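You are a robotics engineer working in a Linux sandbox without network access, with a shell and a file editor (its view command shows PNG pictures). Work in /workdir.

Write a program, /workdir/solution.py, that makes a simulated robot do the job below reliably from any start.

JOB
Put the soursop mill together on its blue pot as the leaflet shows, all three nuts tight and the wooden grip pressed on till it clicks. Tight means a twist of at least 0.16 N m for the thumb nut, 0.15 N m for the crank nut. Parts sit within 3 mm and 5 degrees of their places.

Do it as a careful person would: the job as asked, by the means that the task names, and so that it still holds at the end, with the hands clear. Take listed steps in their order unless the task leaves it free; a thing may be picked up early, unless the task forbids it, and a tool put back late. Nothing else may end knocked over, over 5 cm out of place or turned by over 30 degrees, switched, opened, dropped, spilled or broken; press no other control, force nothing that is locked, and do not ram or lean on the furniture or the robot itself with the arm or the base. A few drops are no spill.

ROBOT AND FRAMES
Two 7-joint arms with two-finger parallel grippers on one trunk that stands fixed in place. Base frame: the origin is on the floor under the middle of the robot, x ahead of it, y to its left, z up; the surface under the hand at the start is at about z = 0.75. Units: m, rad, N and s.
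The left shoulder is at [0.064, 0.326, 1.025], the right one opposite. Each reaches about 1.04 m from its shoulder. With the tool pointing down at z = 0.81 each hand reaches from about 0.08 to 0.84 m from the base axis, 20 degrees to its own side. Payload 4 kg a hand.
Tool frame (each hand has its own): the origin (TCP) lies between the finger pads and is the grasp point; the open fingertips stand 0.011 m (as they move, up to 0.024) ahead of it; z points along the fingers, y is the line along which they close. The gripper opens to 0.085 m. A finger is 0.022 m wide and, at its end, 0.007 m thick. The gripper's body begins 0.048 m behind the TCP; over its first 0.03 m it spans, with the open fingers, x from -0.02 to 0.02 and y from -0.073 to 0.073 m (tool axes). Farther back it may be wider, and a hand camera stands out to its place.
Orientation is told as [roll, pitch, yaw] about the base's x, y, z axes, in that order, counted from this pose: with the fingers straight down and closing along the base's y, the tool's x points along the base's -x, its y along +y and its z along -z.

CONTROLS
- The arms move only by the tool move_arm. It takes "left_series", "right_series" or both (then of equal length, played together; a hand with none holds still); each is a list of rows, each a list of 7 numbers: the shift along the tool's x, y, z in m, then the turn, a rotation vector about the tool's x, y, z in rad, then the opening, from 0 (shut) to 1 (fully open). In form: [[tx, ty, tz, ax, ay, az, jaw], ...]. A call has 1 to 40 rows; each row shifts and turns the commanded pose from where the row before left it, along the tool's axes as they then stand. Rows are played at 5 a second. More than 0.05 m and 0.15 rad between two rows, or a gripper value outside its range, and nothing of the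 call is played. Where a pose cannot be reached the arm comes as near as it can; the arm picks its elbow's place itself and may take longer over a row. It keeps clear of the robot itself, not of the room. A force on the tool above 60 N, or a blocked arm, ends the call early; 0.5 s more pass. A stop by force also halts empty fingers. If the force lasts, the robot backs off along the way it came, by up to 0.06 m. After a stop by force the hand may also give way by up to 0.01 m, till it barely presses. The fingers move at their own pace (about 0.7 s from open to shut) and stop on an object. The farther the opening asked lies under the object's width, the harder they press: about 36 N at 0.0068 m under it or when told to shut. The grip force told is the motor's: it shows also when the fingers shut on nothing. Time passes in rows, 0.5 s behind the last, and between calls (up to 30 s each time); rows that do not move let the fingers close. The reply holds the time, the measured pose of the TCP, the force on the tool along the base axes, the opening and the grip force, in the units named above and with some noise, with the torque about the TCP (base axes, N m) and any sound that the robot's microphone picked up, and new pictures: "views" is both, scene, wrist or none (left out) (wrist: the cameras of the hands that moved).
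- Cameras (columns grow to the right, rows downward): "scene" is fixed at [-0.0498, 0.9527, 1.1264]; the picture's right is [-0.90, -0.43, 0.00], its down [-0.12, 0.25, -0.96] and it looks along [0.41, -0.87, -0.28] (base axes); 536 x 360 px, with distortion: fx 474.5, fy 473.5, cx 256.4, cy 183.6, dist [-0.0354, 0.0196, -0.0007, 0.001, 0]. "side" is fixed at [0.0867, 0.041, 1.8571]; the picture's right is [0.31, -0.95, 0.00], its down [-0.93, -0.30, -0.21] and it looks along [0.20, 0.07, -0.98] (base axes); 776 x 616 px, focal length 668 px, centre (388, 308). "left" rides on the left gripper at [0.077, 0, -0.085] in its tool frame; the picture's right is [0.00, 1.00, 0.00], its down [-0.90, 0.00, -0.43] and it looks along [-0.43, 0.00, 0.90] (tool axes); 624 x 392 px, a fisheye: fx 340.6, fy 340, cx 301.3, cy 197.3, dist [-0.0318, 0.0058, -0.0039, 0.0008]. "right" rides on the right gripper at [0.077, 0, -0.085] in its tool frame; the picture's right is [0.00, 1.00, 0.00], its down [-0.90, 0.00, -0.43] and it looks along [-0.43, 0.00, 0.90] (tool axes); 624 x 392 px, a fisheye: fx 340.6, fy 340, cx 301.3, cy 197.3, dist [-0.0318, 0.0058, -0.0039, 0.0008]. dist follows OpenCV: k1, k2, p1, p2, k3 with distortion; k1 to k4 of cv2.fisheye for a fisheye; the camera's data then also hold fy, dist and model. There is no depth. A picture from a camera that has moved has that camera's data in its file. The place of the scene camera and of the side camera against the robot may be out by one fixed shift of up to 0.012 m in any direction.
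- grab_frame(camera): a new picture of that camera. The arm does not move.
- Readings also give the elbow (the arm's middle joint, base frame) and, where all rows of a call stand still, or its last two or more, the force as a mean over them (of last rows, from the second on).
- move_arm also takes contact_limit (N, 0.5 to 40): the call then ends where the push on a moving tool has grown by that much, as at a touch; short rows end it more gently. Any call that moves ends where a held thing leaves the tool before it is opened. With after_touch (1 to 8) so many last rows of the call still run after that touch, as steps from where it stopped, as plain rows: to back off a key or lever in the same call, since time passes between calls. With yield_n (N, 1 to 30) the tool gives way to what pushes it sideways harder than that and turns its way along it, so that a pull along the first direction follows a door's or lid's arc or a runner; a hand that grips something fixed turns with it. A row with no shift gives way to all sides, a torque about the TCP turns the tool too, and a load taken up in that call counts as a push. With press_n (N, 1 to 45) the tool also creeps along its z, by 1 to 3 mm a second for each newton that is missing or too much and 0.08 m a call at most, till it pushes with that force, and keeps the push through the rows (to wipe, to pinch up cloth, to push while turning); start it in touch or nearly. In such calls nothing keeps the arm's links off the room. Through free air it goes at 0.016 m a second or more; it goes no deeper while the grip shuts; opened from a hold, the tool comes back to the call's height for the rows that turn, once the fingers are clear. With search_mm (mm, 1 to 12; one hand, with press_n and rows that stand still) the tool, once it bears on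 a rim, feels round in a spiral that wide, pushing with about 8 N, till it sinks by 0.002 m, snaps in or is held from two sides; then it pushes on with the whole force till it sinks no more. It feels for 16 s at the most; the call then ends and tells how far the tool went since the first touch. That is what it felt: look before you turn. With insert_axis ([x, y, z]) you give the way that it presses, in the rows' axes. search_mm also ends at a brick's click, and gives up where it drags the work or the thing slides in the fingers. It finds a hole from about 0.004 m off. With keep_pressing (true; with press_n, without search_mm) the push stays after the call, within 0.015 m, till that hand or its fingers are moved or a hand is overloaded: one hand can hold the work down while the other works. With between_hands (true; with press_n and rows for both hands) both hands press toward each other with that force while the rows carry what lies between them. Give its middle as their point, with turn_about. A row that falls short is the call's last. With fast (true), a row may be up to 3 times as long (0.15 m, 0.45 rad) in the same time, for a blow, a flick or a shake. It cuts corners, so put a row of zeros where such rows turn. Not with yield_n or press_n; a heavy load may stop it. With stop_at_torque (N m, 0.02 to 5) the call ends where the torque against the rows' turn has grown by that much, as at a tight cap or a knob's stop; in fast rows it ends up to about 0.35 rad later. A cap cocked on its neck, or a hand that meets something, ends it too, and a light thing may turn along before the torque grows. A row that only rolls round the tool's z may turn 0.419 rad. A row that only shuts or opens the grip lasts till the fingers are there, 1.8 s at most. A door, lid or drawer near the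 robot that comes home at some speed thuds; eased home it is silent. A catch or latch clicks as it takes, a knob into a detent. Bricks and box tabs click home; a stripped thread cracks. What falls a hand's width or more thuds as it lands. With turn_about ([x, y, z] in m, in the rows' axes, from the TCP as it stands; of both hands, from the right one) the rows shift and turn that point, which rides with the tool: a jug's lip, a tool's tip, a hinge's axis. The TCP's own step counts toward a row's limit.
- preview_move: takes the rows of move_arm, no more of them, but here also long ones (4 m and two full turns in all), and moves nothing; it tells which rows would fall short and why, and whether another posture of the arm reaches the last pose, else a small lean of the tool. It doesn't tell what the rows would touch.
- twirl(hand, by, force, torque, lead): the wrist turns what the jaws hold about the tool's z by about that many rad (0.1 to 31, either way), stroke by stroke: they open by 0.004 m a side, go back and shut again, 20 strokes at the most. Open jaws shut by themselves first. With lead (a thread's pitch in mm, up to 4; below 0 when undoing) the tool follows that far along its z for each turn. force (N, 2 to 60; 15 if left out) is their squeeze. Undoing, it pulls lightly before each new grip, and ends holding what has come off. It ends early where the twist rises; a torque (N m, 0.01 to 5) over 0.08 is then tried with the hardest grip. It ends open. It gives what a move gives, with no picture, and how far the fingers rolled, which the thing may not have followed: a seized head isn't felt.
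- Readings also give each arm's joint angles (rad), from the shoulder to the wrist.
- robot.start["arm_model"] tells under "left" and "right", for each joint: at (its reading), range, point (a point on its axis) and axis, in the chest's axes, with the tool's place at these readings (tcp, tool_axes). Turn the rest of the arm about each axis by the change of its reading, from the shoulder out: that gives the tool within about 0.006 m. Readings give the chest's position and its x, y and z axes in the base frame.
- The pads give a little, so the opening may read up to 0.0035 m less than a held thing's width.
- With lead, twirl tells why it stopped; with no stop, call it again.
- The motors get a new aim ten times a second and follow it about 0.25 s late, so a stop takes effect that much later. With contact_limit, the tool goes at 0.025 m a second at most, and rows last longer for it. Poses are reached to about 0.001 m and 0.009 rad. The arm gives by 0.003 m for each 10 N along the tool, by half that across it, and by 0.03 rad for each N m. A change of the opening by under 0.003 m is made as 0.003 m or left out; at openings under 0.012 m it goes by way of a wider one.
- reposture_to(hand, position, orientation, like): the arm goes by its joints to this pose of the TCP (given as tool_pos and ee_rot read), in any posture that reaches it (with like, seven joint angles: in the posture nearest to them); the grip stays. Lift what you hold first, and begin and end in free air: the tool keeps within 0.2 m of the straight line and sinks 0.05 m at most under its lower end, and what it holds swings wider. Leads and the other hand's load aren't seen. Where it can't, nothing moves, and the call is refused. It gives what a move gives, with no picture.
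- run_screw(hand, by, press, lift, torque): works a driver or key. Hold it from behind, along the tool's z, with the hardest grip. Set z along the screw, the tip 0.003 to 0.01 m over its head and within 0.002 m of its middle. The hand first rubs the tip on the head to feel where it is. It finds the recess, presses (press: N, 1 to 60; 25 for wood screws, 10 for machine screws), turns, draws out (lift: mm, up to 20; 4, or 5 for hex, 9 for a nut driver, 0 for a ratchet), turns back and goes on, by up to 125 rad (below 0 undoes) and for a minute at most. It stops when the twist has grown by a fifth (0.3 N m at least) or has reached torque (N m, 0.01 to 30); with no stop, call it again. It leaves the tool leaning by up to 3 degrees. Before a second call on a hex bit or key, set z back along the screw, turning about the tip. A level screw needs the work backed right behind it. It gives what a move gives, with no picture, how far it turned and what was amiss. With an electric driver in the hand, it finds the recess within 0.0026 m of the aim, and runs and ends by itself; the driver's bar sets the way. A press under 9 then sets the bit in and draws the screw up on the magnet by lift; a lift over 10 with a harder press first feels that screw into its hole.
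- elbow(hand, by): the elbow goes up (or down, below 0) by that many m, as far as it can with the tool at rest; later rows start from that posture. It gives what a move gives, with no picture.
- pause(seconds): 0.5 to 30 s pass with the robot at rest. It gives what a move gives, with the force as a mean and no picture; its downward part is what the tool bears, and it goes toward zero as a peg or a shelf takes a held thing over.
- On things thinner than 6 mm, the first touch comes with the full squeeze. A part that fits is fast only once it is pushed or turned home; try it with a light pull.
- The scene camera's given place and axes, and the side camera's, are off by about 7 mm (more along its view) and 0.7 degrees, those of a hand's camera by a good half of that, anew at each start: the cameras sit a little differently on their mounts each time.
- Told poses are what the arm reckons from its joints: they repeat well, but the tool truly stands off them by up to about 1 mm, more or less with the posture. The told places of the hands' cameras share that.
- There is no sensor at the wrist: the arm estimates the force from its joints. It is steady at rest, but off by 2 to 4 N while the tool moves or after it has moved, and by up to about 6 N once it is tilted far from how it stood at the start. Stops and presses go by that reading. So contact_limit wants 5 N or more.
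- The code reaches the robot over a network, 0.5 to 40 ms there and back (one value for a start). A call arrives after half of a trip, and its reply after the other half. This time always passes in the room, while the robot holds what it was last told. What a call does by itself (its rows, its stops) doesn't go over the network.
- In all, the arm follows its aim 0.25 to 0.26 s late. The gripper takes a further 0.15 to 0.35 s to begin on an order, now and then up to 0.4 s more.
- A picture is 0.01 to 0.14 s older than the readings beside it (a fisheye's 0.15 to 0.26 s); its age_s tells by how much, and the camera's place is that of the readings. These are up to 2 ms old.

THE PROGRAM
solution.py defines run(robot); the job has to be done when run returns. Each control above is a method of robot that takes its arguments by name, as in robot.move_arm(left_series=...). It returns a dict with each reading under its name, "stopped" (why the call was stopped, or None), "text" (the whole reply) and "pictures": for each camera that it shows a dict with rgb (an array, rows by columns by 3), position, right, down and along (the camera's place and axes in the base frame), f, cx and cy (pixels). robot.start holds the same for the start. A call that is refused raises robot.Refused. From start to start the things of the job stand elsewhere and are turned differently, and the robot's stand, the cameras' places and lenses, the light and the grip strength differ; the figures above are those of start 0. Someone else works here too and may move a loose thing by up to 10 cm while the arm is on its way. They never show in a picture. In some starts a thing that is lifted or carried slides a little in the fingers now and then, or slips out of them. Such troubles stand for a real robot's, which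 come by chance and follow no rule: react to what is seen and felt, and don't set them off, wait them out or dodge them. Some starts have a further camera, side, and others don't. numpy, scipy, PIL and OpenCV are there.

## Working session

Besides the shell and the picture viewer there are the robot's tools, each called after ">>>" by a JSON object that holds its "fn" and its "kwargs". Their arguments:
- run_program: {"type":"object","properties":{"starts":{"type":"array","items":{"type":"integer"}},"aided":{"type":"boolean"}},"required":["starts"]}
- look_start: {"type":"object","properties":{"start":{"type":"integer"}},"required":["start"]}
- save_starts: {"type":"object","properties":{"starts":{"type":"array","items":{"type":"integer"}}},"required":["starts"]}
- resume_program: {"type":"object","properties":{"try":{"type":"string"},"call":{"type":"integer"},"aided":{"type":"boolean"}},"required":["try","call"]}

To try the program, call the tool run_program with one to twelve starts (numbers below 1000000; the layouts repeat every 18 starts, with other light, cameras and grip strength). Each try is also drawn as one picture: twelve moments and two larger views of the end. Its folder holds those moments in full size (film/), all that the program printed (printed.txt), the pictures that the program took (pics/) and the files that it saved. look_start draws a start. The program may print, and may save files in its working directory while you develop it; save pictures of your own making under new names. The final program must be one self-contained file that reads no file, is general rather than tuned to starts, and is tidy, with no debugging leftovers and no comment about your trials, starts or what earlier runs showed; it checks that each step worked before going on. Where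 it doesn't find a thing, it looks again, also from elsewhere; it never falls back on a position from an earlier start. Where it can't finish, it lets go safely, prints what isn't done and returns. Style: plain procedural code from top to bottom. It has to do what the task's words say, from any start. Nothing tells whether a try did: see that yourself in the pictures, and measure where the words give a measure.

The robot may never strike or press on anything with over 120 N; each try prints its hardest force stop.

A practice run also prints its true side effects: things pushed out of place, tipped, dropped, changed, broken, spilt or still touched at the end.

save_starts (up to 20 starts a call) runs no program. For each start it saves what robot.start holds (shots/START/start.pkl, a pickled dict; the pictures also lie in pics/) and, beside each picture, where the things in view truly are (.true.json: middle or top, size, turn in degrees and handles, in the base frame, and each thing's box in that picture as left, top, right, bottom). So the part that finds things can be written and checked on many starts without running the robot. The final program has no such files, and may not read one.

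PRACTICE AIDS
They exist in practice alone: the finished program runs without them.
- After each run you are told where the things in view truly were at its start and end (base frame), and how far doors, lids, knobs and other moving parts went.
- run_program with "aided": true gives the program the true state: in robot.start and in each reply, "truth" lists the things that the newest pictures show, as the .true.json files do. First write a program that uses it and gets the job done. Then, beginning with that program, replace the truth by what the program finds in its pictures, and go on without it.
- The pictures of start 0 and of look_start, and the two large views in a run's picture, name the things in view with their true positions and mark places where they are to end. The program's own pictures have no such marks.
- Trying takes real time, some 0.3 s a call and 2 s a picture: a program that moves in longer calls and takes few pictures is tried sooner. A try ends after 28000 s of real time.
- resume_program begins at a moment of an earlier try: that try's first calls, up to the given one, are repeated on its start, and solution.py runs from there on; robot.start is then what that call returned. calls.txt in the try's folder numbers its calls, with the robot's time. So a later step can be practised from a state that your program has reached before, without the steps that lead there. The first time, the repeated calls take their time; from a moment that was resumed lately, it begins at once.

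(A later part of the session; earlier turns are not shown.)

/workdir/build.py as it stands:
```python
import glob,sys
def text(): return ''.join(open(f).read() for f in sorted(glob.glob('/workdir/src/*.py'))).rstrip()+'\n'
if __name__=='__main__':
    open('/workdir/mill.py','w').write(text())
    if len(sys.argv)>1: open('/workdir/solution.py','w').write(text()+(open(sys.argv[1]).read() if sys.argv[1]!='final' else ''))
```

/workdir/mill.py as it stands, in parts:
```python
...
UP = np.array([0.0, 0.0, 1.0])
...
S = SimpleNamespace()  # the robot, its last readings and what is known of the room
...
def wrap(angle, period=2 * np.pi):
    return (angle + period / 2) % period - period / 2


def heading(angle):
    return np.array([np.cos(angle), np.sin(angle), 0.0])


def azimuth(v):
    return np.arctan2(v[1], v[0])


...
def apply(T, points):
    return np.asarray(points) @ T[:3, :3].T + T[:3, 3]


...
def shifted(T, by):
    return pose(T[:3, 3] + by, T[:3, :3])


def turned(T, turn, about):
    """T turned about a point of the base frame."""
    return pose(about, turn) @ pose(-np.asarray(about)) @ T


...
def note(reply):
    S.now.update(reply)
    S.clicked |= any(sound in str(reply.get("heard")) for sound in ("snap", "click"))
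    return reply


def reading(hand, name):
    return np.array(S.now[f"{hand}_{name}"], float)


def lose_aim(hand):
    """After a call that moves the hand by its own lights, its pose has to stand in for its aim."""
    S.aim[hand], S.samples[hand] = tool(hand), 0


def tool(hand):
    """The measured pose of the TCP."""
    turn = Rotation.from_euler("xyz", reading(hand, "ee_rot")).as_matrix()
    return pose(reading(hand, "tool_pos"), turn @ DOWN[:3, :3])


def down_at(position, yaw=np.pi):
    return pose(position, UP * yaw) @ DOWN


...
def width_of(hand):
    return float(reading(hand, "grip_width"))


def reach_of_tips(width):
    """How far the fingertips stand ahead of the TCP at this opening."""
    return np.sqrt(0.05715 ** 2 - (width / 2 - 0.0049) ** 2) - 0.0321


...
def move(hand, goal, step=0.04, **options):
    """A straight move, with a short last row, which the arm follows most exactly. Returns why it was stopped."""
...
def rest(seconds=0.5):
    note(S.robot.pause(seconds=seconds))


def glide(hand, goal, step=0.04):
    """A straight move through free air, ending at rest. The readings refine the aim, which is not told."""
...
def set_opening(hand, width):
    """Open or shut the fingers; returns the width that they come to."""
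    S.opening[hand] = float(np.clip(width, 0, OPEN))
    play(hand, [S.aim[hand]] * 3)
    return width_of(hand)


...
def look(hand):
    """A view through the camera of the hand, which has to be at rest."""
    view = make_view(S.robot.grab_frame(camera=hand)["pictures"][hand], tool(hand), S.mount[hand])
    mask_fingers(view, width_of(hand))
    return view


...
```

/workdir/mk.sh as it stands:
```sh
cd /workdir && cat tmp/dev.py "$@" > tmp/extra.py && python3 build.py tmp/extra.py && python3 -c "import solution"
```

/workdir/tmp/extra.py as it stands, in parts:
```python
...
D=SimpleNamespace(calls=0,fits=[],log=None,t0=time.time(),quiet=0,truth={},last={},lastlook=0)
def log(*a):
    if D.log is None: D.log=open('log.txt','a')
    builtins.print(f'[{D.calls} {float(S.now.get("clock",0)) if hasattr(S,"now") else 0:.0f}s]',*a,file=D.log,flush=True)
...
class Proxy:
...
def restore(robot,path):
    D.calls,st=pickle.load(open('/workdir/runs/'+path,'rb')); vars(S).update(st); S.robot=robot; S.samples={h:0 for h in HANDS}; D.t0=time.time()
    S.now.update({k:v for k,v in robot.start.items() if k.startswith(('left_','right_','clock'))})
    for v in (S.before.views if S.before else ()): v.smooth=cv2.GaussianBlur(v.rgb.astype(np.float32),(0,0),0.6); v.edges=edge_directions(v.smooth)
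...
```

```bash
cd /workdir && for s in 59 60 61 64; do echo == $s; grep -E "STATE|heard" runs/034_start$s/log.txt | grep -v "^\[[0-9]\{1,3\} [0-9]\{1,3\}s" | cut -c1-170 | head -30; done; grep -l crack runs/*/log.txt
```

```text
== 59
[587 1128s] move_arm {} | stopped in row 5 (left hand): the held thing left the tool; the commanded pose is now the measured one | heard: thud
[871 1761s] STATE paddle 6.0 (0.034, 70, 28, 1)
[877 1774s] STATE touch [-0.9  0.4 -2.3] [-0.8 -0.2  0.9]
[882 1782s] STATE start | N-2160 off 0 hop 69 rotor -103/t2 crank 77/t7/z902 nut z917 F [-0.9 -0.3  0.7]
[886 1793s] STATE by3 tq0.1 rolled 172  | N-1990 off 0 hop 69 rotor -103/t2 crank 77/t7/z902 nut z917 F [ 0.5 -1.   1.5]
[890 1855s] STATE by15 tq0.1 rolled 770  | N-1232 off 0 hop 69 rotor -105/t2 crank 75/t7/z902 nut z915 F [-1.3  0.3  0.9]
[894 1929s] STATE by15 tq0.1 rolled 859  | N-375 off -1 hop 69 rotor -106/t2 crank 73/t6/z903 nut z912 F [-1.3  0.   0.7]
[898 1967s] STATE by6 tq0.06 rolled 344  | N-31 off -1 hop 69 rotor -106/t2 crank 73/t2/z905 nut z911 F [-0.1  0.4  0.1]
[902 1983s] STATE by6 tq0.1 rolled 32 STOP | N+7 off -1 hop 69 rotor -114/t2 crank 65/t2/z905 nut z911 F [-2.1 -0.4  4.1]
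[906 1998s] STATE by3 tq0.15 rolled 2 STOP | N+12 off -1 hop 69 rotor -124/t2 crank 55/t2/z905 nut z911 F [-1.6  0.2  5.2]
[910 2027s] STATE by3 tq0.2 rolled 171  | N+18 off -1 hop 69 rotor 66/t2 crank -115/t2/z906 nut z911 F [-0.7  0.   2.6]
[914 2056s] STATE by3 tq0.28 rolled 172  | N+470 off 0 hop 69 rotor -1/t0 crank 179/t0/z905 nut z911 F [-0.9 -0.6 -0.7]
[918 2097s] STATE by3 tq0.28 rolled 172  | N+573 off 0 hop 68 rotor -34/t1 crank 146/t1/z905 nut z911 F [-2.4  0.2 -1.3]
[930 2116s] STATE freed | N+573 off 0 hop 68 rotor -31/t0 crank 149/t0/z905 nut z911 F [-0.5  2.6  0.7]
== 60
[694 1463s] STATE paddle 5.9 (0.034, 70, 28, 1)
[700 1477s] STATE touch [-0.3  0.6 -1.3] [ 0.6 -1.5 -0.4]
[705 1486s] STATE start | N-2160 off 0 hop 68 rotor 77/t1 crank 77/t6/z903 nut z917 F [ 0.7 -1.6 -0.5]
[709 1497s] STATE by3 tq0.1 rolled 172  | N-1990 off 0 hop 68 rotor 76/t1 crank 76/t6/z903 nut z917 F [ 0.1 -1.9  0.4]
[713 1560s] STATE by15 tq0.1 rolled 770  | N-1225 off 0 hop 68 rotor 73/t2 crank 73/t7/z902 nut z915 F [ 0.4 -1.9  0.1]
[717 1622s] STATE by15 tq0.1 rolled 720  | N-509 off 0 hop 68 rotor 72/t1 crank 72/t6/z903 nut z913 F [ 0.9 -2.4  0.4]
[721 1660s] STATE by6 tq0.06 rolled 344  | N-167 off -1 hop 68 rotor 72/t2 crank 71/t4/z904 nut z912 F [ 0.5 -2.   0.5]
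[725 1689s] STATE by6 tq0.1 rolled 165 STOP | N+11 off -1 hop 68 rotor 68/t2 crank 67/t2/z905 nut z911 F [-0.5  0.6  1.2]
[729 1704s] STATE by3 tq0.15 rolled 12 STOP | N+14 off -1 hop 67 rotor 55/t2 crank 54/t2/z905 nut z911 F [-0.2  0.9  3.6]
[733 1718s] STATE by3 tq0.2 rolled 2 STOP | N+20 off -2 hop 67 rotor 45/t3 crank 43/t3/z905 nut z911 F [0.  0.  4.1]
[737 1747s] STATE by3 tq0.28 rolled 172  | N+24 off -1 hop 67 rotor -118/t2 crank -119/t2/z905 nut z911 F [ 0.9 -2.   2. ]
[741 1776s] STATE by3 tq0.28 rolled 172  | N+478 off -1 hop 67 rotor 177/t0 crank 176/t0/z905 nut z911 F [ 1.1 -1.3 -0.8]
[751 1791s] STATE freed | N+477 off 0 hop 67 rotor 178/t0 crank 178/t0/z905 nut z911 F [ 2.8 -0.1  0.5]
== 61
[935 1830s] STATE paddle 5.7 (0.038, 70, 28, 1)
[941 1844s] STATE touch [-0.2  0.1 -2. ] [-0.1 -2.8 -1.2]
[946 1854s] STATE start | N-2160 off 0 hop -118 rotor 69/t2 crank 69/t7/z902 nut z917 F [-0.6 -2.5 -1.1]
[950 1865s] STATE by3 tq0.1 rolled 172  | N-1989 off 0 hop -118 rotor 68/t2 crank 68/t6/z903 nut z917 F [ 0.1 -2.3 -1. ]
[954 1927s] STATE by15 tq0.1 rolled 750  | N-1242 off 0 hop -118 rotor 68/t2 crank 68/t6/z903 nut z915 F [ 0.7 -2.1  0.6]
[958 2000s] STATE by15 tq0.1 rolled 859  | N-386 off -1 hop -118 rotor 68/t2 crank 67/t5/z903 nut z912 F [ 0.4 -1.   0.3]
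[962 2040s] STATE by6 tq0.06 rolled 344  | N-44 off -1 hop -118 rotor 69/t2 crank 68/t2/z905 nut z911 F [-0.9 -0.9 -0.2]
[966 2056s] STATE by6 tq0.1 rolled 42 STOP | N+7 off -1 hop -118 rotor 68/t2 crank 67/t2/z905 nut z911 F [-0.5 -1.6 -2.2]
[970 2071s] STATE by3 tq0.15 rolled 11 STOP | N+13 off 0 hop -118 rotor 57/t2 crank 57/t2/z905 nut z911 F [ 1.4 -1.8  1.4]
[974 2085s] STATE by3 tq0.2 rolled 2 STOP | N+18 off -1 hop -118 rotor 49/t2 crank 48/t2/z905 nut z911 F [ 1.  -1.5  4.2]
[978 2128s] STATE by3 tq0.28 rolled 172  | N+25 off 0 hop -118 rotor -109/t1 crank -109/t1/z905 nut z911 F [-0.2 -2.9 -0.4]
[982 2157s] STATE by3 tq0.28 rolled 172  | N+464 off -1 hop -118 rotor 167/t0 crank 166/t1/z905 nut z911 F [-2.  -2.9 -2. ]
[992 2172s] STATE freed | N+463 off 0 hop -118 rotor 169/t0 crank 169/t0/z905 nut z911 F [-1.3  0.7 -1. ]
== 64
[737 1527s] STATE start | N-2160 off 0 hop -113 rotor 75/t1 crank 75/t1/z905 nut z917 F [-0.1 -1.  -0.9]
[741 1548s] STATE by3 tq0.1 rolled 172  | N-1996 off 6 hop -113 rotor 68/t0 crank 74/t1/z905 nut z917 F [-1.2 -0.8 -0.4]
[745 1612s] STATE by15 tq0.1 rolled 810  | N-1189 off 6 hop -113 rotor 68/t0 crank 74/t1/z905 nut z914 F [-1.  -1.7 -1.2]
[749 1674s] STATE by15 tq0.1 rolled 720  | N-471 off 6 hop -113 rotor 68/t0 crank 74/t0/z905 nut z912 F [-1.1 -0.9 -1.2]
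[753 1709s] STATE by6 tq0.1 rolled 344  | N-128 off 7 hop -113 rotor 68/t0 crank 75/t0/z905 nut z911 F [-0.5 -0.3 -1.1]
[757 1747s] STATE by3 tq0.2 rolled 164 STOP | N+35 off 8 hop -113 rotor 67/t0 crank 75/t0/z905 nut z911 F [-0.6 -0.4 -0.2]
[761 1773s] STATE by3 tq0.28 rolled 41 STOP | N+52 off 8 hop -113 rotor 67/t0 crank 75/t0/z905 nut z911 F [-0.2 -0.4 -0.1]
[769 1782s] STATE regripped | N+52 off 8 hop -113 rotor 67/t0 crank 75/t0/z905 nut z911 F [ 0.3 -0.6  0. ]
[773 1812s] STATE by3 tq0.15 rolled 147 STOP | N+218 off 9 hop -113 rotor 65/t0 crank 74/t0/z904 nut z910 F [ 0.2  0.6 -0.4]
[777 1826s] STATE by3 tq0.28 rolled 1 STOP | N+218 off 10 hop -113 rotor 64/t0 crank 74/t0/z904 nut z910 F [-0.3 -0.5  0.1]
[784 1835s] STATE paddle 6.1 (0.034, 250, 28, -1)
[790 1847s] STATE touch [0.6 0.2 0.8] [-0.7 -1.2  1.3]
[791 1847s] STATE paddle held | N+218 off 8 hop -113 rotor 66/t0 crank 74/t0/z904 nut z910 F [ 0.  -0.3  0.1]
[794 1850s] STATE centred | N+218 off 7 hop -113 rotor 60/t1 crank 67/t1/z905 nut z910 F [ 0.  -1.3  0.9]
[797 1854s] STATE centred | N+218 off 3 hop -113 rotor 56/t1 crank 59/t1/z905 nut z910 F [-0.3  0.1  3.2]
[800 1856s] STATE centred | N+218 off 1 hop -113 rotor 56/t1 crank 57/t1/z905 nut z910 F [-1.   1.1  0.7]
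[805 1861s] STATE left off | N+203 off 10 hop -113 rotor 57/t2 crank 67/t2/z905 nut z911 F [ 0.6 -1.7  0.4]
[813 1884s] STATE by6 tq0.1 rolled 2 STOP | N+201 off 14 hop -113 rotor 52/t2 crank 66/t2/z905 nut z911 F [-1.2 -1.3  4.3]
[817 1912s] STATE by3 tq0.2 rolled 74 STOP | N+217 off 13 hop -113 rotor -17/t0 crank -4/t0/z904 nut z911 F [-2.6 -2.   1. ]
[821 1926s] STATE by3 tq0.28 rolled 28 STOP | N+218 off 13 hop -114 rotor -26/t0 crank -13/t0/z904 nut z911 F [-1.4 -1.1  2.5]
[831 1939s] STATE freed | N+217 off 14 hop -114 rotor -26/t0 crank -12/t0/z904 nut z911 F [ 0.1 -0.4 -0.8]
```

```bash
cd /workdir && for r in 021 022 023 024 025 026 027 028 029 030 032 033; do d=$(ls -d runs/$r*); echo "== $d $(wc -l < $d/log.txt)"; done; grep -h -E "STATE|TORQ|step" runs/03[23]*/log.txt | cut -c1-160 | head -70; ls tmp/*.py
```

```text
== runs/021_start49 12
== runs/022_start49 20
== runs/023_start57 13
== runs/024_start57 21
== runs/025_start49 35
== runs/026_start57 24
== runs/027_start57 1
== runs/028_start49 17
== runs/029_start57 6
== runs/030_start57 16
== runs/032_start49 13
== runs/033_start49 17
[205 558s] STATE start tool -33 hopper -141 nut 46 nut-hop 187 z880 F [-1.6 -1.4  0.2]
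[208 561s] STATE shut tool -33 hopper -141 nut 46 nut-hop 187 z880 F [-1.2 -1.2  0.6]
[211 563s] STATE turn 4 tool -36 hopper -143 nut 43 nut-hop 186 z880 F [ 0.1 -4.1  0.2]
[214 565s] STATE turn 4 tool -40 hopper -145 nut 41 nut-hop 186 z880 F [ 0.1 -4.5 -0.7]
[217 567s] STATE turn 4 tool -44 hopper -146 nut 41 nut-hop 187 z880 F [ 0.  -2.2 -0.2]
[220 569s] STATE turn 4 tool -48 hopper -146 nut 40 nut-hop 186 z880 F [-1.  -3.8 -0.6]
[223 571s] STATE turn 4 tool -52 hopper -147 nut 40 nut-hop 187 z880 F [ 1.2 -0.8 -1.1]
[226 573s] STATE turn -4 tool -49 hopper -145 nut 42 nut-hop 187 z880 F [-1.8  1.8  0.6]
[229 575s] STATE turn -4 tool -45 hopper -144 nut 42 nut-hop 186 z880 F [-0.1 -1.2 -1.4]
[232 577s] STATE turn -4 tool -41 hopper -144 nut 43 nut-hop 187 z880 F [ 0.3  1.  -0.9]
[235 579s] STATE turn -4 tool -37 hopper -143 nut 43 nut-hop 186 z880 F [-0.5 -1.8 -1. ]
[238 581s] STATE turn -4 tool -32 hopper -143 nut 43 nut-hop 186 z880 F [-1.6 -2.2  0.2]
[241 583s] STATE open tool -32 hopper -143 nut 43 nut-hop 186 z880 F [-0.8 -1.7  0.3]
[514 1051s] STATE {'by': 15, 'torque': 0.1} rolled 200 the twist at the wrist rose to hop -104[405, 133] rotor 78/t4 crank 80/t4/z904 off 2 nut-rotor 114 [406, 
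[519 1057s] STATE regripped hop -104[405, 133] rotor 77/t3 crank 79/t3/z904 off 2 nut-rotor 114 [406, 136, 911] FL [-0.5 -2.8  0. ]
[522 1060s] STATE shut hop -104[405, 133] rotor 77/t3 crank 79/t3/z904 off 2 nut-rotor 114 [406, 136, 911] FL [-0.5 -3.1 -0.3]
[525 1062s] STATE turn 5 tool 122 hop -104[405, 133] rotor 77/t3 crank 79/t3/z904 off 2 nut-rotor 110 [406, 136, 911] FL [-0.5 -3.3  0. ]
[528 1064s] STATE turn 5 tool 117 hop -104[405, 133] rotor 77/t3 crank 79/t3/z904 off 2 nut-rotor 108 [405, 137, 911] FL [-0.9 -2.6  0.2]
[531 1066s] STATE turn 5 tool 112 hop -104[405, 133] rotor 77/t3 crank 79/t3/z904 off 2 nut-rotor 105 [406, 137, 911] FL [ 0.2 -3.1 -0.2]
[534 1068s] STATE turn 5 tool 108 hop -104[405, 133] rotor 77/t3 crank 79/t3/z904 off 2 nut-rotor 104 [405, 137, 911] FL [ 1.  -2.5  0.6]
[537 1070s] STATE turn 5 tool 103 hop -104[405, 133] rotor 76/t3 crank 78/t3/z904 off 2 nut-rotor 105 [405, 137, 911] FL [ 0.9 -1.8  0. ]
[540 1072s] STATE turn 5 tool 97 hop -104[405, 133] rotor 76/t3 crank 78/t3/z904 off 2 nut-rotor 105 [405, 137, 911] FL [ 1.2 -2.3  0.2]
[543 1074s] STATE turn 5 tool 92 hop -104[405, 133] rotor 76/t3 crank 78/t3/z904 off 2 nut-rotor 105 [405, 137, 911] FL [ 1.  -2.1  0. ]
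[546 1076s] STATE turn -5 tool 97 hop -104[405, 133] rotor 77/t3 crank 79/t3/z904 off 2 nut-rotor 108 [406, 137, 911] FL [-1.4 -2.7  0.5]
[549 1078s] STATE turn -5 tool 102 hop -104[405, 133] rotor 77/t3 crank 79/t3/z904 off 2 nut-rotor 113 [406, 137, 911] FL [-1.3 -2.5  0.7]
[552 1080s] STATE turn -5 tool 107 hop -104[405, 133] rotor 77/t3 crank 79/t3/z904 off 2 nut-rotor 118 [406, 137, 911] FL [-2.5 -3.6  1.8]
[555 1082s] STATE turn -5 tool 112 hop -104[405, 133] rotor 77/t3 crank 79/t3/z904 off 2 nut-rotor 123 [406, 137, 911] FL [-2.6 -3.2  1.6]
[558 1084s] STATE open hop -104[405, 133] rotor 77/t3 crank 79/t3/z904 off 2 nut-rotor 123 [406, 137, 911] FL [-2.3 -3.1  1.2]
[563 1089s] STATE freed hop -104[405, 133] rotor 77/t3 crank 79/t3/z904 off 2 nut-rotor 123 [406, 137, 911] FL [-1.5 -4.7 -0.1]
tmp/a.py
tmp/base.py
tmp/c1.py
tmp/c2.py
tmp/c3.py
tmp/c4.py
tmp/c5.py
tmp/crop.py
tmp/data.py
tmp/dev.py
tmp/e1.py
tmp/ed.py
tmp/extra.py
tmp/fits.py
tmp/g1.py
tmp/g2.py
tmp/g3.py
tmp/g4.py
tmp/g5.py
tmp/g6.py
tmp/g7.py
tmp/geo.py
tmp/lint.py
tmp/mont.py
tmp/o1.py
tmp/p1.py
tmp/p10.py
tmp/p2.py
tmp/p3.py
tmp/p4.py
tmp/p5.py
tmp/p6.py
tmp/p7.py
tmp/p8.py
tmp/p9.py
tmp/q1.py
tmp/q2.py
tmp/r1.py
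tmp/r2.py
tmp/r3.py
tmp/rp.py
tmp/s1.py
tmp/s2.py
tmp/s3.py
tmp/sheet.py
tmp/show.py
tmp/sl.py
tmp/sum.py
tmp/tn.py
tmp/tr.py
tmp/truth.py
tmp/ty.py
tmp/v.py
tmp/w1.py
tmp/x1.py
tmp/x2.py
tmp/x3.py
tmp/x4.py
tmp/x5.py
tmp/x6.py
tmp/x7.py
tmp/x8.py
```

```bash
cd /workdir && for r in 021 022 023 024 025 026 028 029 030; do d=$(ls -d runs/$r*); echo "== $d"; grep -h -E "STATE" $d/log.txt | sed 's/hop [-0-9]*\[[^]]*\]//; s/FL.*//; s/the twist at the wrist rose to/STOP/' | cut -c1-130 | head -22; done; cat tmp/x7.py | head -40; head -5 runs/033_start49/trace.txt; grep -h "twirl" runs/034_start59/log.txt | tail -7 | cut -c1-420
```

```text
== runs/021_start49
[511 1016s] STATE start  rotor 78/t3 crank 80/t5/z903 off 2 nut-rotor 324 [406, 136, 912] 
[515 1052s] STATE {'by': 15, 'torque': 0.1} rolled 207 STOP  rotor 78/t4 crank 80/t4/z904 off 2 nut-rotor 113 [406, 137, 911] 
[519 1067s] STATE {'by': 1.0, 'torque': 0.2, 'force': 40} rolled 11 STOP  rotor 77/t4 crank 79/t4/z904 off 2 nut-rotor 105 [406, 1
[523 1081s] STATE {'by': 1.0, 'torque': 0.2, 'force': 40} rolled 2 STOP  rotor 77/t4 crank 79/t4/z904 off 2 nut-rotor 104 [406, 13
[527 1096s] STATE {'by': 1.0, 'torque': 0.28, 'force': 40} rolled 1 STOP  rotor 77/t4 crank 79/t4/z904 off 2 nut-rotor 104 [405, 1
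[531 1110s] STATE {'by': 1.0, 'torque': 0.28, 'force': 40} rolled 1 STOP  rotor 77/t4 crank 79/t4/z904 off 2 nut-rotor 104 [405, 1
[536 1115s] STATE freed  rotor 77/t3 crank 79/t3/z904 off 2 nut-rotor 104 [405, 137, 911] 
== runs/022_start49
[511 1016s] STATE start  rotor 78/t3 crank 80/t5/z903 off 2 nut-rotor 324 [406, 136, 912] 
[515 1051s] STATE {'by': 15, 'torque': 0.1} rolled 200 STOP  rotor 78/t4 crank 80/t4/z904 off 2 nut-rotor 114 [406, 137, 911] 
[519 1066s] STATE {'by': 1.0, 'torque': 0.28, 'force': 40} rolled 11 STOP  rotor 77/t4 crank 79/t4/z904 off 2 nut-rotor 105 [406, 
[522 1069s] STATE open  rotor 77/t3 crank 79/t3/z904 off 2 nut-rotor 106 [405, 137, 911] 
[525 1072s] STATE shut  rotor 77/t3 crank 79/t3/z904 off 2 nut-rotor 105 [406, 137, 911] 
[529 1087s] STATE {'by': 1.0, 'torque': 0.28, 'force': 40} rolled 18 STOP  rotor 72/t3 crank 79/t3/z904 off 7 nut-rotor 104 [405, 
[533 1112s] STATE {'by': 1.0, 'torque': 0.35, 'force': 40} rolled 38 STOP  rotor 72/t3 crank 79/t3/z904 off 7 nut-rotor 105 [406, 
[537 1129s] STATE {'by': 1.0, 'torque': 0.45, 'force': 40} rolled 57   rotor 73/t3 crank 79/t3/z904 off 6 nut-rotor 105 [405, 136,
[541 1146s] STATE {'by': 1.0, 'torque': 0.55, 'force': 40} rolled 57   rotor 72/t3 crank 79/t3/z904 off 7 nut-rotor 105 [405, 136,
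[545 1162s] STATE {'by': 1.0, 'torque': 0.7, 'force': 40} rolled 57   rotor 71/t3 crank 79/t3/z904 off 8 nut-rotor 105 [405, 136, 
[549 1179s] STATE {'by': 1.0, 'torque': 0.9, 'force': 40} rolled 57   rotor 71/t3 crank 78/t3/z904 off 7 nut-rotor 105 [405, 136, 
[554 1184s] STATE freed  rotor 71/t3 crank 78/t3/z904 off 7 nut-rotor 105 [405, 136, 911] 
== runs/023_start57
[560 1087s] STATE start  rotor 70/t1 crank 77/t1/z905 off 7 nut-rotor 60 [502, 86, 912] 
[563 1090s] STATE shut  rotor 86/t1 crank 81/t0/z905 off -5 nut-rotor 59 [504, 86, 912] 
[567 1129s] STATE {'by': 15, 'torque': 0.1} rolled 243 STOP  rotor 73/t0 crank 81/t0/z905 off 8 nut-rotor 167 [504, 86, 911] 
[571 1145s] STATE {'by': 1.0, 'torque': 0.28, 'force': 40} rolled 23 STOP  rotor 73/t0 crank 80/t0/z905 off 7 nut-rotor 133 [504, 
[575 1160s] STATE {'by': 1.0, 'torque': 0.28, 'force': 40} rolled 1 STOP  rotor 73/t0 crank 80/t0/z905 off 7 nut-rotor 122 [504, 8
[579 1174s] STATE {'by': 1.0, 'torque': 0.35, 'force': 40} rolled 1 STOP  rotor 73/t0 crank 80/t0/z905 off 7 nut-rotor 117 [504, 8
[583 1183s] STATE {'by': 1.0, 'torque': 0.45, 'force': 40} rolled 57   rotor 72/t0 crank 79/t0/z905 off 7 nut-rotor 112 [503, 86, 
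[586 1186s] STATE open  rotor 72/t0 crank 79/t0/z905 off 7 nut-rotor 112 [502, 87, 911] 
== runs/024_start57
[565 1128s] STATE {'by': 15, 'torque': 0.1} rolled 243 STOP  rotor 73/t0 crank 81/t0/z905 off 8 nut-rotor 161 [504, 86, 911] 
[569 1144s] STATE {'by': 1.0, 'torque': 0.3, 'force': 40} rolled 16 STOP  rotor 73/t0 crank 81/t0/z905 off 8 nut-rotor 137 [504, 8
[573 1158s] STATE {'by': 1.0, 'torque': 0.3, 'force': 40} rolled 2 STOP  rotor 73/t0 crank 81/t0/z905 off 8 nut-rotor 134 [504, 86
[576 1161s] STATE pinched  rotor 73/t0 crank 81/t0/z905 off 8 nut-rotor 134 [504, 86, 911] 
[579 1163s] STATE back 3 T-0.17  rotor 74/t0 crank 81/t0/z905 off 7 nut-rotor 135 [504, 86, 911] 
[582 1165s] STATE back 6 T0.03  rotor 74/t0 crank 81/t0/z905 off 7 nut-rotor 139 [504, 86, 911] 
[585 1167s] STATE back 9 T0.18  rotor 74/t0 crank 81/t0/z905 off 7 nut-rotor 142 [504, 86, 911] 
[588 1169s] STATE opened  rotor 74/t0 crank 81/t0/z905 off 7 nut-rotor 142 [504, 86, 911] 
[591 1172s] STATE open  rotor 74/t1 crank 81/t1/z905 off 7 nut-rotor 141 [504, 87, 911] 
[594 1175s] STATE shut  rotor 73/t1 crank 81/t1/z905 off 8 nut-rotor 142 [504, 87, 911] 
[598 1183s] STATE {'by': 1.0, 'torque': 0.15, 'force': 40} rolled 57   rotor 73/t1 crank 81/t1/z904 off 8 nut-rotor 85 [504, 87, 9
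[602 1192s] STATE {'by': 1.0, 'torque': 0.3, 'force': 40} rolled 57   rotor 72/t1 crank 81/t1/z904 off 9 nut-rotor 29 [504, 87, 91
[605 1194s] STATE pinched  rotor 72/t1 crank 81/t1/z904 off 9 nut-rotor 29 [504, 87, 911] 
[608 1196s] STATE back 8 T0.15  rotor 73/t1 crank 81/t1/z904 off 8 nut-rotor 36 [504, 87, 911] 
[611 1199s] STATE opened  rotor 73/t1 crank 81/t1/z904 off 8 nut-rotor 36 [504, 87, 911] 
[614 1206s] STATE open  rotor 73/t1 crank 81/t1/z904 off 8 nut-rotor 36 [504, 87, 911] 
== runs/025_start49
[514 1059s] STATE {'by': 15, 'torque': 0.1} rolled 195 STOP  rotor 79/t4 crank 80/t4/z904 off 1 nut-rotor 110 [406, 137, 911] 
[518 1073s] STATE {'by': 1.0, 'torque': 0.28, 'force': 40} rolled 11 STOP  rotor 78/t4 crank 79/t4/z904 off 1 nut-rotor 105 [405, 
[523 1078s] STATE back 4 T-0.23  rotor 79/t4 crank 79/t4/z904 off 0 nut-rotor 108 [405, 137, 911] 
[526 1079s] STATE back 8 T-0.26  rotor 79/t4 crank 79/t4/z904 off 0 nut-rotor 112 [405, 137, 911] 
[529 1081s] STATE back 12 T-0.18  rotor 79/t4 crank 79/t4/z904 off 0 nut-rotor 116 [405, 137, 911] 
[536 1090s] STATE regripped  rotor 79/t3 crank 79/t3/z904 off 0 nut-rotor 116 [405, 137, 911] 
[540 1104s] STATE {'by': 1.0, 'torque': 0.15, 'force': 40} rolled 2 STOP  rotor 78/t3 crank 79/t3/z904 off 1 nut-rotor 106 [405, 1
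[544 1118s] STATE {'by': 1.0, 'torque': 0.28, 'force': 40} rolled 2 STOP  rotor 78/t3 crank 79/t3/z904 off 1 nut-rotor 105 [405, 1
[549 1122s] STATE back 12 T-0.09  rotor 78/t3 crank 79/t3/z904 off 1 nut-rotor 116 [405, 137, 911] 
[552 1125s] STATE back 24 T-0.14  rotor 78/t3 crank 79/t3/z904 off 1 nut-rotor 128 [405, 136, 911] 
[555 1127s] STATE back 36 T-0.05  rotor 78/t3 crank 79/t3/z904 off 1 nut-rotor 140 [405, 136, 911] 
[562 1135s] STATE regripped  rotor 78/t3 crank 79/t3/z904 off 1 nut-rotor 140 [405, 137, 911] 
[566 1151s] STATE {'by': 1.0, 'torque': 0.15, 'force': 40} rolled 20 STOP  rotor 78/t3 crank 79/t3/z904 off 1 nut-rotor 108 [405, 
[570 1165s] STATE {'by': 1.0, 'torque': 0.28, 'force': 40} rolled 2 STOP  rotor 78/t3 crank 79/t3/z904 off 1 nut-rotor 104 [405, 1
[575 1170s] STATE back 20 T-0.01  rotor 78/t3 crank 79/t3/z904 off 1 nut-rotor 123 [405, 137, 911] 
[578 1173s] STATE back 40 T-0.16  rotor 79/t3 crank 79/t3/z904 off 0 nut-rotor 142 [405, 136, 911] 
[581 1175s] STATE back 60 T-0.06  rotor 81/t2 crank 79/t3/z904 off -2 nut-rotor 160 [405, 136, 911] 
[590 1185s] STATE regripped  rotor 80/t2 crank 79/t3/z904 off -1 nut-rotor 161 [405, 136, 911] 
[594 1200s] STATE {'by': 0.5, 'torque': 0.06} rolled 2 STOP  rotor 80/t2 crank 79/t3/z904 off -1 nut-rotor 148 [405, 136, 911] 
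[598 1213s] STATE {'by': 0.5, 'torque': 0.06} rolled 2 STOP  rotor 80/t3 crank 79/t3/z904 off -1 nut-rotor 137 [405, 136, 911] 
[602 1230s] STATE {'by': 1.0, 'torque': 0.15, 'force': 40} rolled 26 STOP  rotor 80/t3 crank 79/t3/z904 off -1 nut-rotor 106 [405,
[606 1246s] STATE {'by': 1.0, 'torque': 0.28, 'force': 40} rolled 29 STOP  rotor 79/t3 crank 79/t3/z904 off 0 nut-rotor 104 [405, 
== runs/026_start57
[562 1090s] STATE shut  rotor 86/t1 crank 81/t0/z905 off -5 nut-rotor 59 [504, 86, 912] 
[565 1092s] STATE wedge 2.5  rotor 85/t1 crank 81/t3/z904 off -4 nut-rotor 59 [504, 87, 912] 
[568 1094s] STATE wedge 2.5  rotor 84/t2 crank 80/t5/z903 off -4 nut-rotor 59 [504, 87, 912] 
[572 1129s] STATE {'by': 15, 'torque': 0.1} rolled 198 STOP  rotor 75/t4 crank 80/t4/z903 off 5 nut-rotor 204 [504, 88, 911] 
[576 1146s] STATE {'by': 0.6, 'torque': 0.22, 'force': 40} rolled 23 STOP  rotor 75/t4 crank 80/t4/z904 off 5 nut-rotor 173 [504, 
[580 1161s] STATE {'by': 0.6, 'torque': 0.28, 'force': 40} rolled 18 STOP  rotor 75/t4 crank 81/t3/z904 off 6 nut-rotor 166 [504, 
[585 1167s] STATE regripped  rotor 75/t3 crank 80/t3/z904 off 5 nut-rotor 165 [503, 88, 911] 
[589 1183s] STATE {'by': 0.6, 'torque': 0.28, 'force': 40} rolled 34   rotor 75/t3 crank 80/t3/z904 off 5 nut-rotor 131 [503, 88, 
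[593 1199s] STATE {'by': 0.6, 'torque': 0.35, 'force': 40} rolled 34   rotor 73/t3 crank 80/t3/z903 off 7 nut-rotor 99 [503, 88, 9
[598 1204s] STATE back 25 T0.03  rotor 74/t3 crank 80/t3/z904 off 6 nut-rotor 123 [503, 88, 911] 
[601 1207s] STATE back 50 T-0.01  rotor 75/t3 crank 80/t3/z904 off 5 nut-rotor 147 [503, 88, 911] 
[604 1209s] STATE back 75 T0.05  rotor 76/t3 crank 80/t3/z904 off 4 nut-rotor 171 [503, 88, 911] 
[611 1218s] STATE regripped  rotor 76/t3 crank 80/t3/z904 off 4 nut-rotor 171 [503, 88, 911] 
[614 1220s] STATE wedge 2  rotor 76/t3 crank 80/t5/z903 off 4 nut-rotor 171 [503, 88, 911] 
[618 1252s] STATE {'by': 15, 'torque': 0.1} rolled 131 STOP  rotor 73/t4 crank 80/t4/z903 off 7 nut-rotor 32 [503, 88, 911] 
[622 1267s] STATE {'by': 0.6, 'torque': 0.28, 'force': 40} rolled 10 STOP  rotor 71/t4 crank 80/t4/z903 off 9 nut-rotor 23 [503, 8
[627 1272s] STATE freed  rotor 71/t3 crank 80/t3/z903 off 9 nut-rotor 23 [503, 88, 911] 
== runs/028_start49
[514 1058s] STATE {'by': 15, 'torque': 0.1} rolled 195 STOP  rotor 80/t4 crank 80/t4/z904 off 0 nut-rotor 108 [406, 137, 911] 
[518 1072s] STATE {'by': 1.0, 'torque': 0.28, 'force': 40} rolled 11 STOP  rotor 79/t4 crank 79/t4/z904 off 0 nut-rotor 105 [405, 
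[523 1078s] STATE regripped  rotor 79/t3 crank 79/t3/z904 off 0 nut-rotor 105 [405, 137, 911] 
[527 1093s] STATE {'by': 1.0, 'torque': 0.28, 'force': 40} rolled 17 STOP  rotor 72/t3 crank 79/t3/z904 off 7 nut-rotor 104 [405, 
[532 1099s] STATE regripped  rotor 72/t3 crank 79/t3/z904 off 7 nut-rotor 104 [405, 136, 911] 
[537 1104s] STATE back 3 T-0.07  rotor 73/t3 crank 79/t3/z904 off 6 nut-rotor 106 [405, 136, 911] 
[540 1105s] STATE back 6 T-0.18  rotor 73/t3 crank 79/t3/z904 off 6 nut-rotor 109 [405, 136, 911] 
[543 1107s] STATE back 9 T-0.02  rotor 74/t3 crank 79/t3/z904 off 5 nut-rotor 112 [405, 136, 911] 
[546 1109s] STATE back 12 T-0.10  rotor 74/t3 crank 79/t3/z904 off 5 nut-rotor 114 [405, 136, 911] 
[553 1117s] STATE regripped  rotor 75/t3 crank 79/t3/z904 off 4 nut-rotor 114 [405, 136, 911] 
[560 1125s] STATE stroke 20 press None tq 0.2 did 13 F[-1.3 -0.7  2.3] stopped in row 5 (right hand): the torqu  rotor 72/t3 crank
[567 1133s] STATE stroke 20 press None tq 0.28 did 20 F[-3.3 -0.4  4.2]   rotor 72/t3 crank 79/t3/z904 off 7 nut-rotor 104 [405, 1
[572 1138s] STATE freed  rotor 72/t3 crank 79/t3/z904 off 7 nut-rotor 104 [405, 136, 911] 
== runs/029_start57
[562 1090s] STATE shut  rotor 86/t1 crank 81/t0/z905 off -5 nut-rotor 59 [504, 86, 912] 
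[571 1103s] STATE stroke 60 press 20 tq 0.2 did 60 F[1.6 0.5 8.7]   rotor 78/t1 crank 80/t0/z905 off 2 nut-rotor 1 [504, 86, 912] 
[579 1116s] STATE stroke 60 press 20 tq 0.2 did 40 F[ 0.5 -0.4  1.6] stopped in row 10 (r  rotor 79/t0 crank 80/t0/z905 off 1 nut-
[588 1126s] STATE stroke 30 press 20 tq 0.28 did 30 F[ 1.3  1.  10.2]   rotor 79/t1 crank 80/t0/z905 off 1 nut-rotor 292 [502, 86,
[593 1132s] STATE regripped  rotor 80/t2 crank 80/t4/z903 off 0 nut-rotor 291 [502, 88, 911] 
== runs/030_start57
[562 1090s] STATE shut  rotor 74/t1 crank 80/t1/z905 off 6 nut-rotor 60 [503, 85, 912] 
[571 1104s] STATE stroke 60 press 30 tq None did 60 F[ 1.  -0.9 12.9]   rotor 74/t1 crank 80/t1/z905 off 6 nut-rotor 359 [503, 85,
[580 1117s] STATE stroke 60 press 30 tq None did 60 F[ 1.2 -0.9 13.7]   rotor 74/t1 crank 80/t1/z905 off 6 nut-rotor 298 [503, 85,
[589 1131s] STATE stroke 60 press 30 tq None did 60 F[ 2.   0.1 12.3]   rotor 74/t1 crank 80/t1/z904 off 6 nut-rotor 239 [503, 85,
[598 1144s] STATE stroke 60 press 30 tq None did 60 F[ 0.8 -0.6 12.1]   rotor 75/t1 crank 80/t1/z905 off 5 nut-rotor 180 [503, 85,
[607 1158s] STATE stroke 60 press 30 tq None did 59 F[ 1.5 -0.5  8.5]   rotor 74/t1 crank 79/t1/z905 off 5 nut-rotor 148 [502, 85,
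[616 1168s] STATE stroke 30 press 30 tq None did 29 F[1.4 0.4 9.6]   rotor 74/t1 crank 79/t1/z905 off 5 nut-rotor 144 [502, 86, 91
[621 1174s] STATE regripped  rotor 74/t2 crank 79/t2/z904 off 5 nut-rotor 144 [502, 86, 911] 
[625 1189s] STATE {'by': 1.0, 'torque': 0.15, 'force': 40} rolled 57   rotor 72/t2 crank 79/t2/z904 off 7 nut-rotor 92 [503, 86, 9
[629 1205s] STATE {'by': 1.0, 'torque': 0.28, 'force': 40} rolled 57   rotor 72/t2 crank 80/t2/z904 off 8 nut-rotor 349 [503, 86, 
[634 1211s] STATE regripped  rotor 71/t2 crank 80/t2/z904 off 9 nut-rotor 350 [503, 87, 911] 
[638 1234s] STATE {'by': 1.0, 'torque': 0.28, 'force': 40} rolled 11 STOP  rotor 71/t2 crank 80/t2/z904 off 9 nut-rotor 344 [503, 
[643 1239s] STATE freed  rotor 71/t2 crank 80/t2/z904 off 9 nut-rotor 344 [502, 87, 911] 
START=int(os.getcwd().split('start')[-1]) if 'start' in os.getcwd() else 0
class Done(Exception): pass
_adv=advance
def advance(name): return _adv(name) if name in ('hopper','first thumb nut') else True
def stand_up(name): return True
def state(tag,h):
    look(h); hp=[x for x in D.truth if x['name']=='mill hopper'][0]; n=max([x for x in D.truth if x['name']=='thumb nut'],key=lambda x:x['centre'][2])
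    log('STATE',tag,f"hop {hp['yaw']:.0f} nut-hop {(n['yaw']-hp['yaw'])%360:.0f} z{n['centre'][2]*1000:.0f} {n['foot_top_z']} tilt {n['tilt']}")
def screw_down(hand,name,seat):
    height=tool(hand)[2,3]; total=0; state('start',hand)
    def tw(**k):
        nonlocal height,total
        reply=note(S.robot.twirl(hand=hand,lead=1.0,**k)); lose_aim(hand); S.opening[hand]=width_of(hand); total+=reply['fingers rolled']
        height=height-reply['fingers rolled']/(2*np.pi)*MM
        glide(hand,down_at([*tool(hand)[:2,3],height],azimuth(-tool(hand)[:3,0])))
        state(f"{k} rolled {np.degrees(reply['fingers rolled']):.0f} total {np.degrees(total):.0f} {(reply['stopped'] or '')[:30]}",hand); return reply['stopped']
    for by in (0.3,1.2,12,12,9): tw(by=by,torque=0.1)
    for i in range(6):
        if tw(by=2.5,torque=0.1): break
    else:
        for i in range(4):
            if tw(by=9,torque=0.1): break
    for tq in (0.15,0.2,0.28,0.28,0.4): tw(by=0.6,torque=tq,force=40)
    raise Done()
_run2=run
def run(robot):
    try: _run2(robot)
    except Done: pass
511 1048.9 twirl right 0 [405.9 137.2 932.5] [ -0.92   0.23 126.91] F[0.9 0.1 2. ] T[ 0.09  0.07 -0.16] w45.6  the twist at the wrist rose to the torqu
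512 1049.6 move_arm right 1 [405.9 137.  931.7] [ -0.11   0.   126.91] F[-0.1  0.4  2. ] T[-0.09 -0.07 -0.13] w45.6  
513 1050.6 pause right 0 [405.8 136.9 931.5] [ -0.11   0.   126.91] F[0.  0.2 2.1] T[-0.13 -0.11 -0.14] w45.6  
515 1052.6 move_arm left 3 [418.9 206.5 907.4] [  -0.11  -64.8  -100.1 ] F[-0.7 -3.2  0. ] T[0.4  0.31 0.1 ] w29.9  
516 1054.1 pause right 0 [405.9 136.9 931.5] [ -0.11   0.   126.91] F[0.  0.2 2.2] T[-0.11 -0.07 -0.16] w45.6  
[891 1855s] twirl {'hand': 'left', 'lead': 1.0, 'by': 15, 'torque': 0.1} |  | fingers rolled: 14.992 / strokes: 6
[895 1929s] twirl {'hand': 'left', 'lead': 1.0, 'by': 6, 'torque': 0.06} |  | fingers rolled: 6.004 / strokes: 3
[899 1967s] twirl {'hand': 'left', 'lead': 1.0, 'by': 6, 'torque': 0.1} | the twist at the wrist rose to the torque asked for | fingers rolled: 0.559 / strokes: 2 / stopped: the twist at the wrist rose to the torque asked for
[903 1983s] twirl {'hand': 'left', 'lead': 1.0, 'by': 3, 'torque': 0.15, 'force': 40} | the twist at the wrist rose to the torque asked for | fingers rolled: 0.035 / strokes: 2 / stopped: the twist at the wrist rose to the torque asked for
[907 1998s] twirl {'hand': 'left', 'lead': 1.0, 'by': 3, 'torque': 0.2, 'force': 40} |  | fingers rolled: 2.985 / strokes: 3
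[911 2027s] twirl {'hand': 'left', 'lead': 1.0, 'by': 3, 'torque': 0.28, 'force': 40} |  | fingers rolled: 3.002 / strokes: 3
[915 2056s] twirl {'hand': 'left', 'lead': 1.0, 'by': 3, 'torque': 0.28, 'force': 40} |  | fingers rolled: 3.002 / strokes: 4
```

```bash
cd /workdir && grep CHECKPOINT runs/034_start60/log.txt | tail -14 | head -8; cat > tmp/x9.py <<'EOF'
def truth():
    look('left'); t={x['name']:x for x in D.truth}
    g=lambda n:t.get(n,{'yaw':np.nan,'tilt':np.nan,'centre':[0,0,0]})
    r,a,n,hp=g('red paddle rotor'),g('crank arm'),g('crank nut'),g('mill hopper')
    x=r['yaw']-n['yaw']
    if D.x is not None: D.N+=wrap(x-D.x,360)
    D.x=x; D.crank=a['yaw']
    return f"N{D.N:+.0f} off {wrap(a['yaw']-r['yaw'],90):.0f} hop {hp['yaw']:.0f} rotor {r['yaw']:.0f}/t{r['tilt']} crank {a['yaw']:.0f}/t{a['tilt']}/z{a['centre'][2]*1000:.0f}"
def gauge():
    rest(); F=reading('right','wrist_force')-D.F0
    return F@heading(D.az+np.pi/2),F@heading(D.az),F[2]
def zero(): rest(1); D.F0=reading('right','wrist_force')
def step(deg):
    T=S.aim['left']; move('left',shifted(turned(T,-UP*np.radians(deg),T[:3,3]),-UP*0),0.04); D.yaw-=deg
def regrip(by):
    w=width_of('left'); set_opening('left',0.042); step(by); rest(); set_opening('left',0); rest()
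def steps(tag,deg,count,every=1,until=None):
    for i in range(count):
        if not -130<D.yaw-deg<130: regrip(-np.sign(deg)*180)
        step(deg); g=gauge()
        if i%every==every-1 or until and until(g): log('STATE',tag,f'tool {D.yaw:.0f} Ft {g[0]:+.1f} Fr {g[1]:+.1f} Fz {g[2]:+.1f} |',truth())
        if until and until(g): return
def run(robot):
    restore(Proxy(robot),'034_start60/cp_near.pkl')
    D.x=None; D.N=-509; log('STATE start',truth())
    for by in (7.5,):
        note(S.robot.twirl(hand='left',lead=1.0,by=by,torque=0.1)); lose_aim('left'); S.opening['left']=width_of('left')
        z=S.places['crank'][2,3]+0.012+0.005+reach_of_tips(0.0286)
        glide('left',down_at([*tool('left')[:2,3],z],azimuth(-tool('left')[:3,0]))); log('STATE twirled',truth(),tool('left')[:3,3])
    tip=apply(tool('right'),[[0,s*0.046,0.011] for s in (1,-1)])-S.places['rotor'][:3,3]
    tip=tip[np.argmin(np.linalg.norm(tip[:,:2],axis=1))]; D.az=azimuth(tip); log('STATE tip',tip*1000,np.degrees(D.az))
    D.yaw=np.degrees(wrap(azimuth(-tool('left')[:3,0])-np.pi)); log('STATE yaw',D.yaw,reading('left','joint angles'))
    step(D.yaw-100); rest(); zero()
    move('right',shifted(S.aim['right'],-UP*0.003),0.001); log('STATE pressed',gauge(),truth()); zero()
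    set_opening('left',0); log('STATE shut',gauge(),truth())
    while D.N<-25: steps('near',10,1)
    steps('fwd',3,24,1,lambda g:abs(g[0])>7.5)
    steps('back',-4,8); steps('back',-4,16,2)
    steps('fwd2',8,6,3); steps('fwd2',4,24,2,lambda g:abs(g[0])>7.5)
    set_opening('left',0.042); log('STATE open',gauge(),truth())
    move('right',shifted(S.aim['right'],UP*0.016),0.002); zero(); set_opening('left',0)
    steps('round',20,11,11); zero()
    steps('crank',6,60,2,lambda g:abs(g[0])>5.5)
    steps('crank+',3,4)
    steps('round back',-20,13,13); zero()
    steps('crank back',-4,26,2)
EOF
sh mk.sh tmp/x9.py
```

```text
[645 1386s] CHECKPOINT 645_crank_nut real 1779 cpu 111 rss 262
[704 1486s] CHECKPOINT held real 1887 cpu 119 rss 262
[717 1622s] CHECKPOINT near real 2246 cpu 119 rss 262
[741 1776s] CHECKPOINT tight real 2763 cpu 119 rss 262
[751 1791s] CHECKPOINT 751_crank_nut real 2778 cpu 119 rss 262
[762 1809s] CHECKPOINT 762_grip real 2796 cpu 122 rss 262
[807 1877s] CHECKPOINT 807_grip real 2865 cpu 125 rss 262
[964 2069s] CHECKPOINT 964_grip real 3042 cpu 134 rss 289
```

```bash
cd /workdir && ls -d runs/03* | tail -3 && tail -5 solution.py && tail -3 runs/034_start60/calls.txt; sed -n 715,719p runs/034_start60/calls.txt | cut -c1-150
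```

```text
runs/034_start65
runs/034_start66
runs/034_start67
    steps('round',20,11,11); zero()
    steps('crank',6,60,2,lambda g:abs(g[0])>5.5)
    steps('crank+',3,4)
    steps('round back',-20,13,13); zero()
    steps('crank back',-4,26,2)
1132 2285.3 s pause
1133 2288.9 s move_arm
1134 2289.9 s pause
715 1621.4 s move_arm
716 1622.4 s pause
717 1622.5 s grab_frame
718 1657.9 s twirl
719 1658.6 s move_arm
```

>>> {"fn": "resume_program", "kwargs": {"try": "034_start60", "call": 717, "aided": true}}

```text
start 60: the program did not end by itself; ended at 7394 s after 6573 calls; force stops 0; side effects: mill hopper is still touched; mill crank is still touched; mill knob is still touched; picture: runs/035_start60/film.png
truly, at the start (base frame, m): enamel catch pot middle [0.529, 0.101, 0.785], turned -33.0 degrees; mill hopper middle [0.531, 0.421, 0.799], turned 77.0 degrees; sieve disc middle [0.36, 0.342, 0.768], turned -88.0 degrees; red paddle rotor middle [0.627, -0.307, 0.809], turned 85.0 degrees; coil spring middle [0.649, -0.227, 0.758], turned 91.0 degrees; brass bush middle [0.63, -0.069, 0.755], turned 4.0 degrees; bridge bar middle [0.363, -0.24, 0.771], turned -87.0 degrees; crank arm middle [0.466, -0.357, 0.773], turned 0.0 degrees; thumb nut middle [0.366, 0.532, 0.766], turned -167.0 degrees; thumb nut middle [0.342, 0.48, 0.766], turned 71.0 degrees; crank nut middle [0.422, -0.07, 0.759], turned -83.0 degrees; wooden crank grip middle [0.579, -0.15, 0.771], turned 37.0 degrees; soursop mill parts board middle [0.473, -0.235, 0.764], turned -87.0 degrees; soursop mill parts board middle [0.453, 0.406, 0.754], turned -88.0 degrees; soursop mill leaflet middle [0.793, 0.135, 0.883], turned -87.0 degrees
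truly, at the end (base frame, m): enamel catch pot middle [0.467, 0.086, 0.785], turned -69.0 degrees; mill hopper middle [0.467, 0.084, 0.841], turned 30.0 degrees; sieve disc middle [0.467, 0.086, 0.814], turned -150.0 degrees; red paddle rotor middle [0.466, 0.083, 0.861], turned 107.0 degrees; coil spring middle [0.465, 0.084, 0.845], turned 147.0 degrees; brass bush middle [0.465, 0.083, 0.861], turned -60.0 degrees; bridge bar middle [0.466, 0.084, 0.869], turned 30.0 degrees; crank arm middle [0.45, 0.104, 0.906], turned 121.0 degrees; thumb nut middle [0.389, 0.039, 0.88], turned 137.0 degrees; thumb nut middle [0.544, 0.13, 0.88], turned 19.0 degrees; crank nut middle [0.465, 0.08, 0.911], turned 148.0 degrees; wooden crank grip middle [0.572, -0.139, 0.779], turned -53.0 degrees; soursop mill parts board middle [0.453, 0.406, 0.754], turned -88.0 degrees; soursop mill leaflet middle [0.793, 0.135, 0.883], turned -87.0 degrees; soursop mill parts board middle [0.473, -0.235, 0.764], turned -87.0 degrees
```

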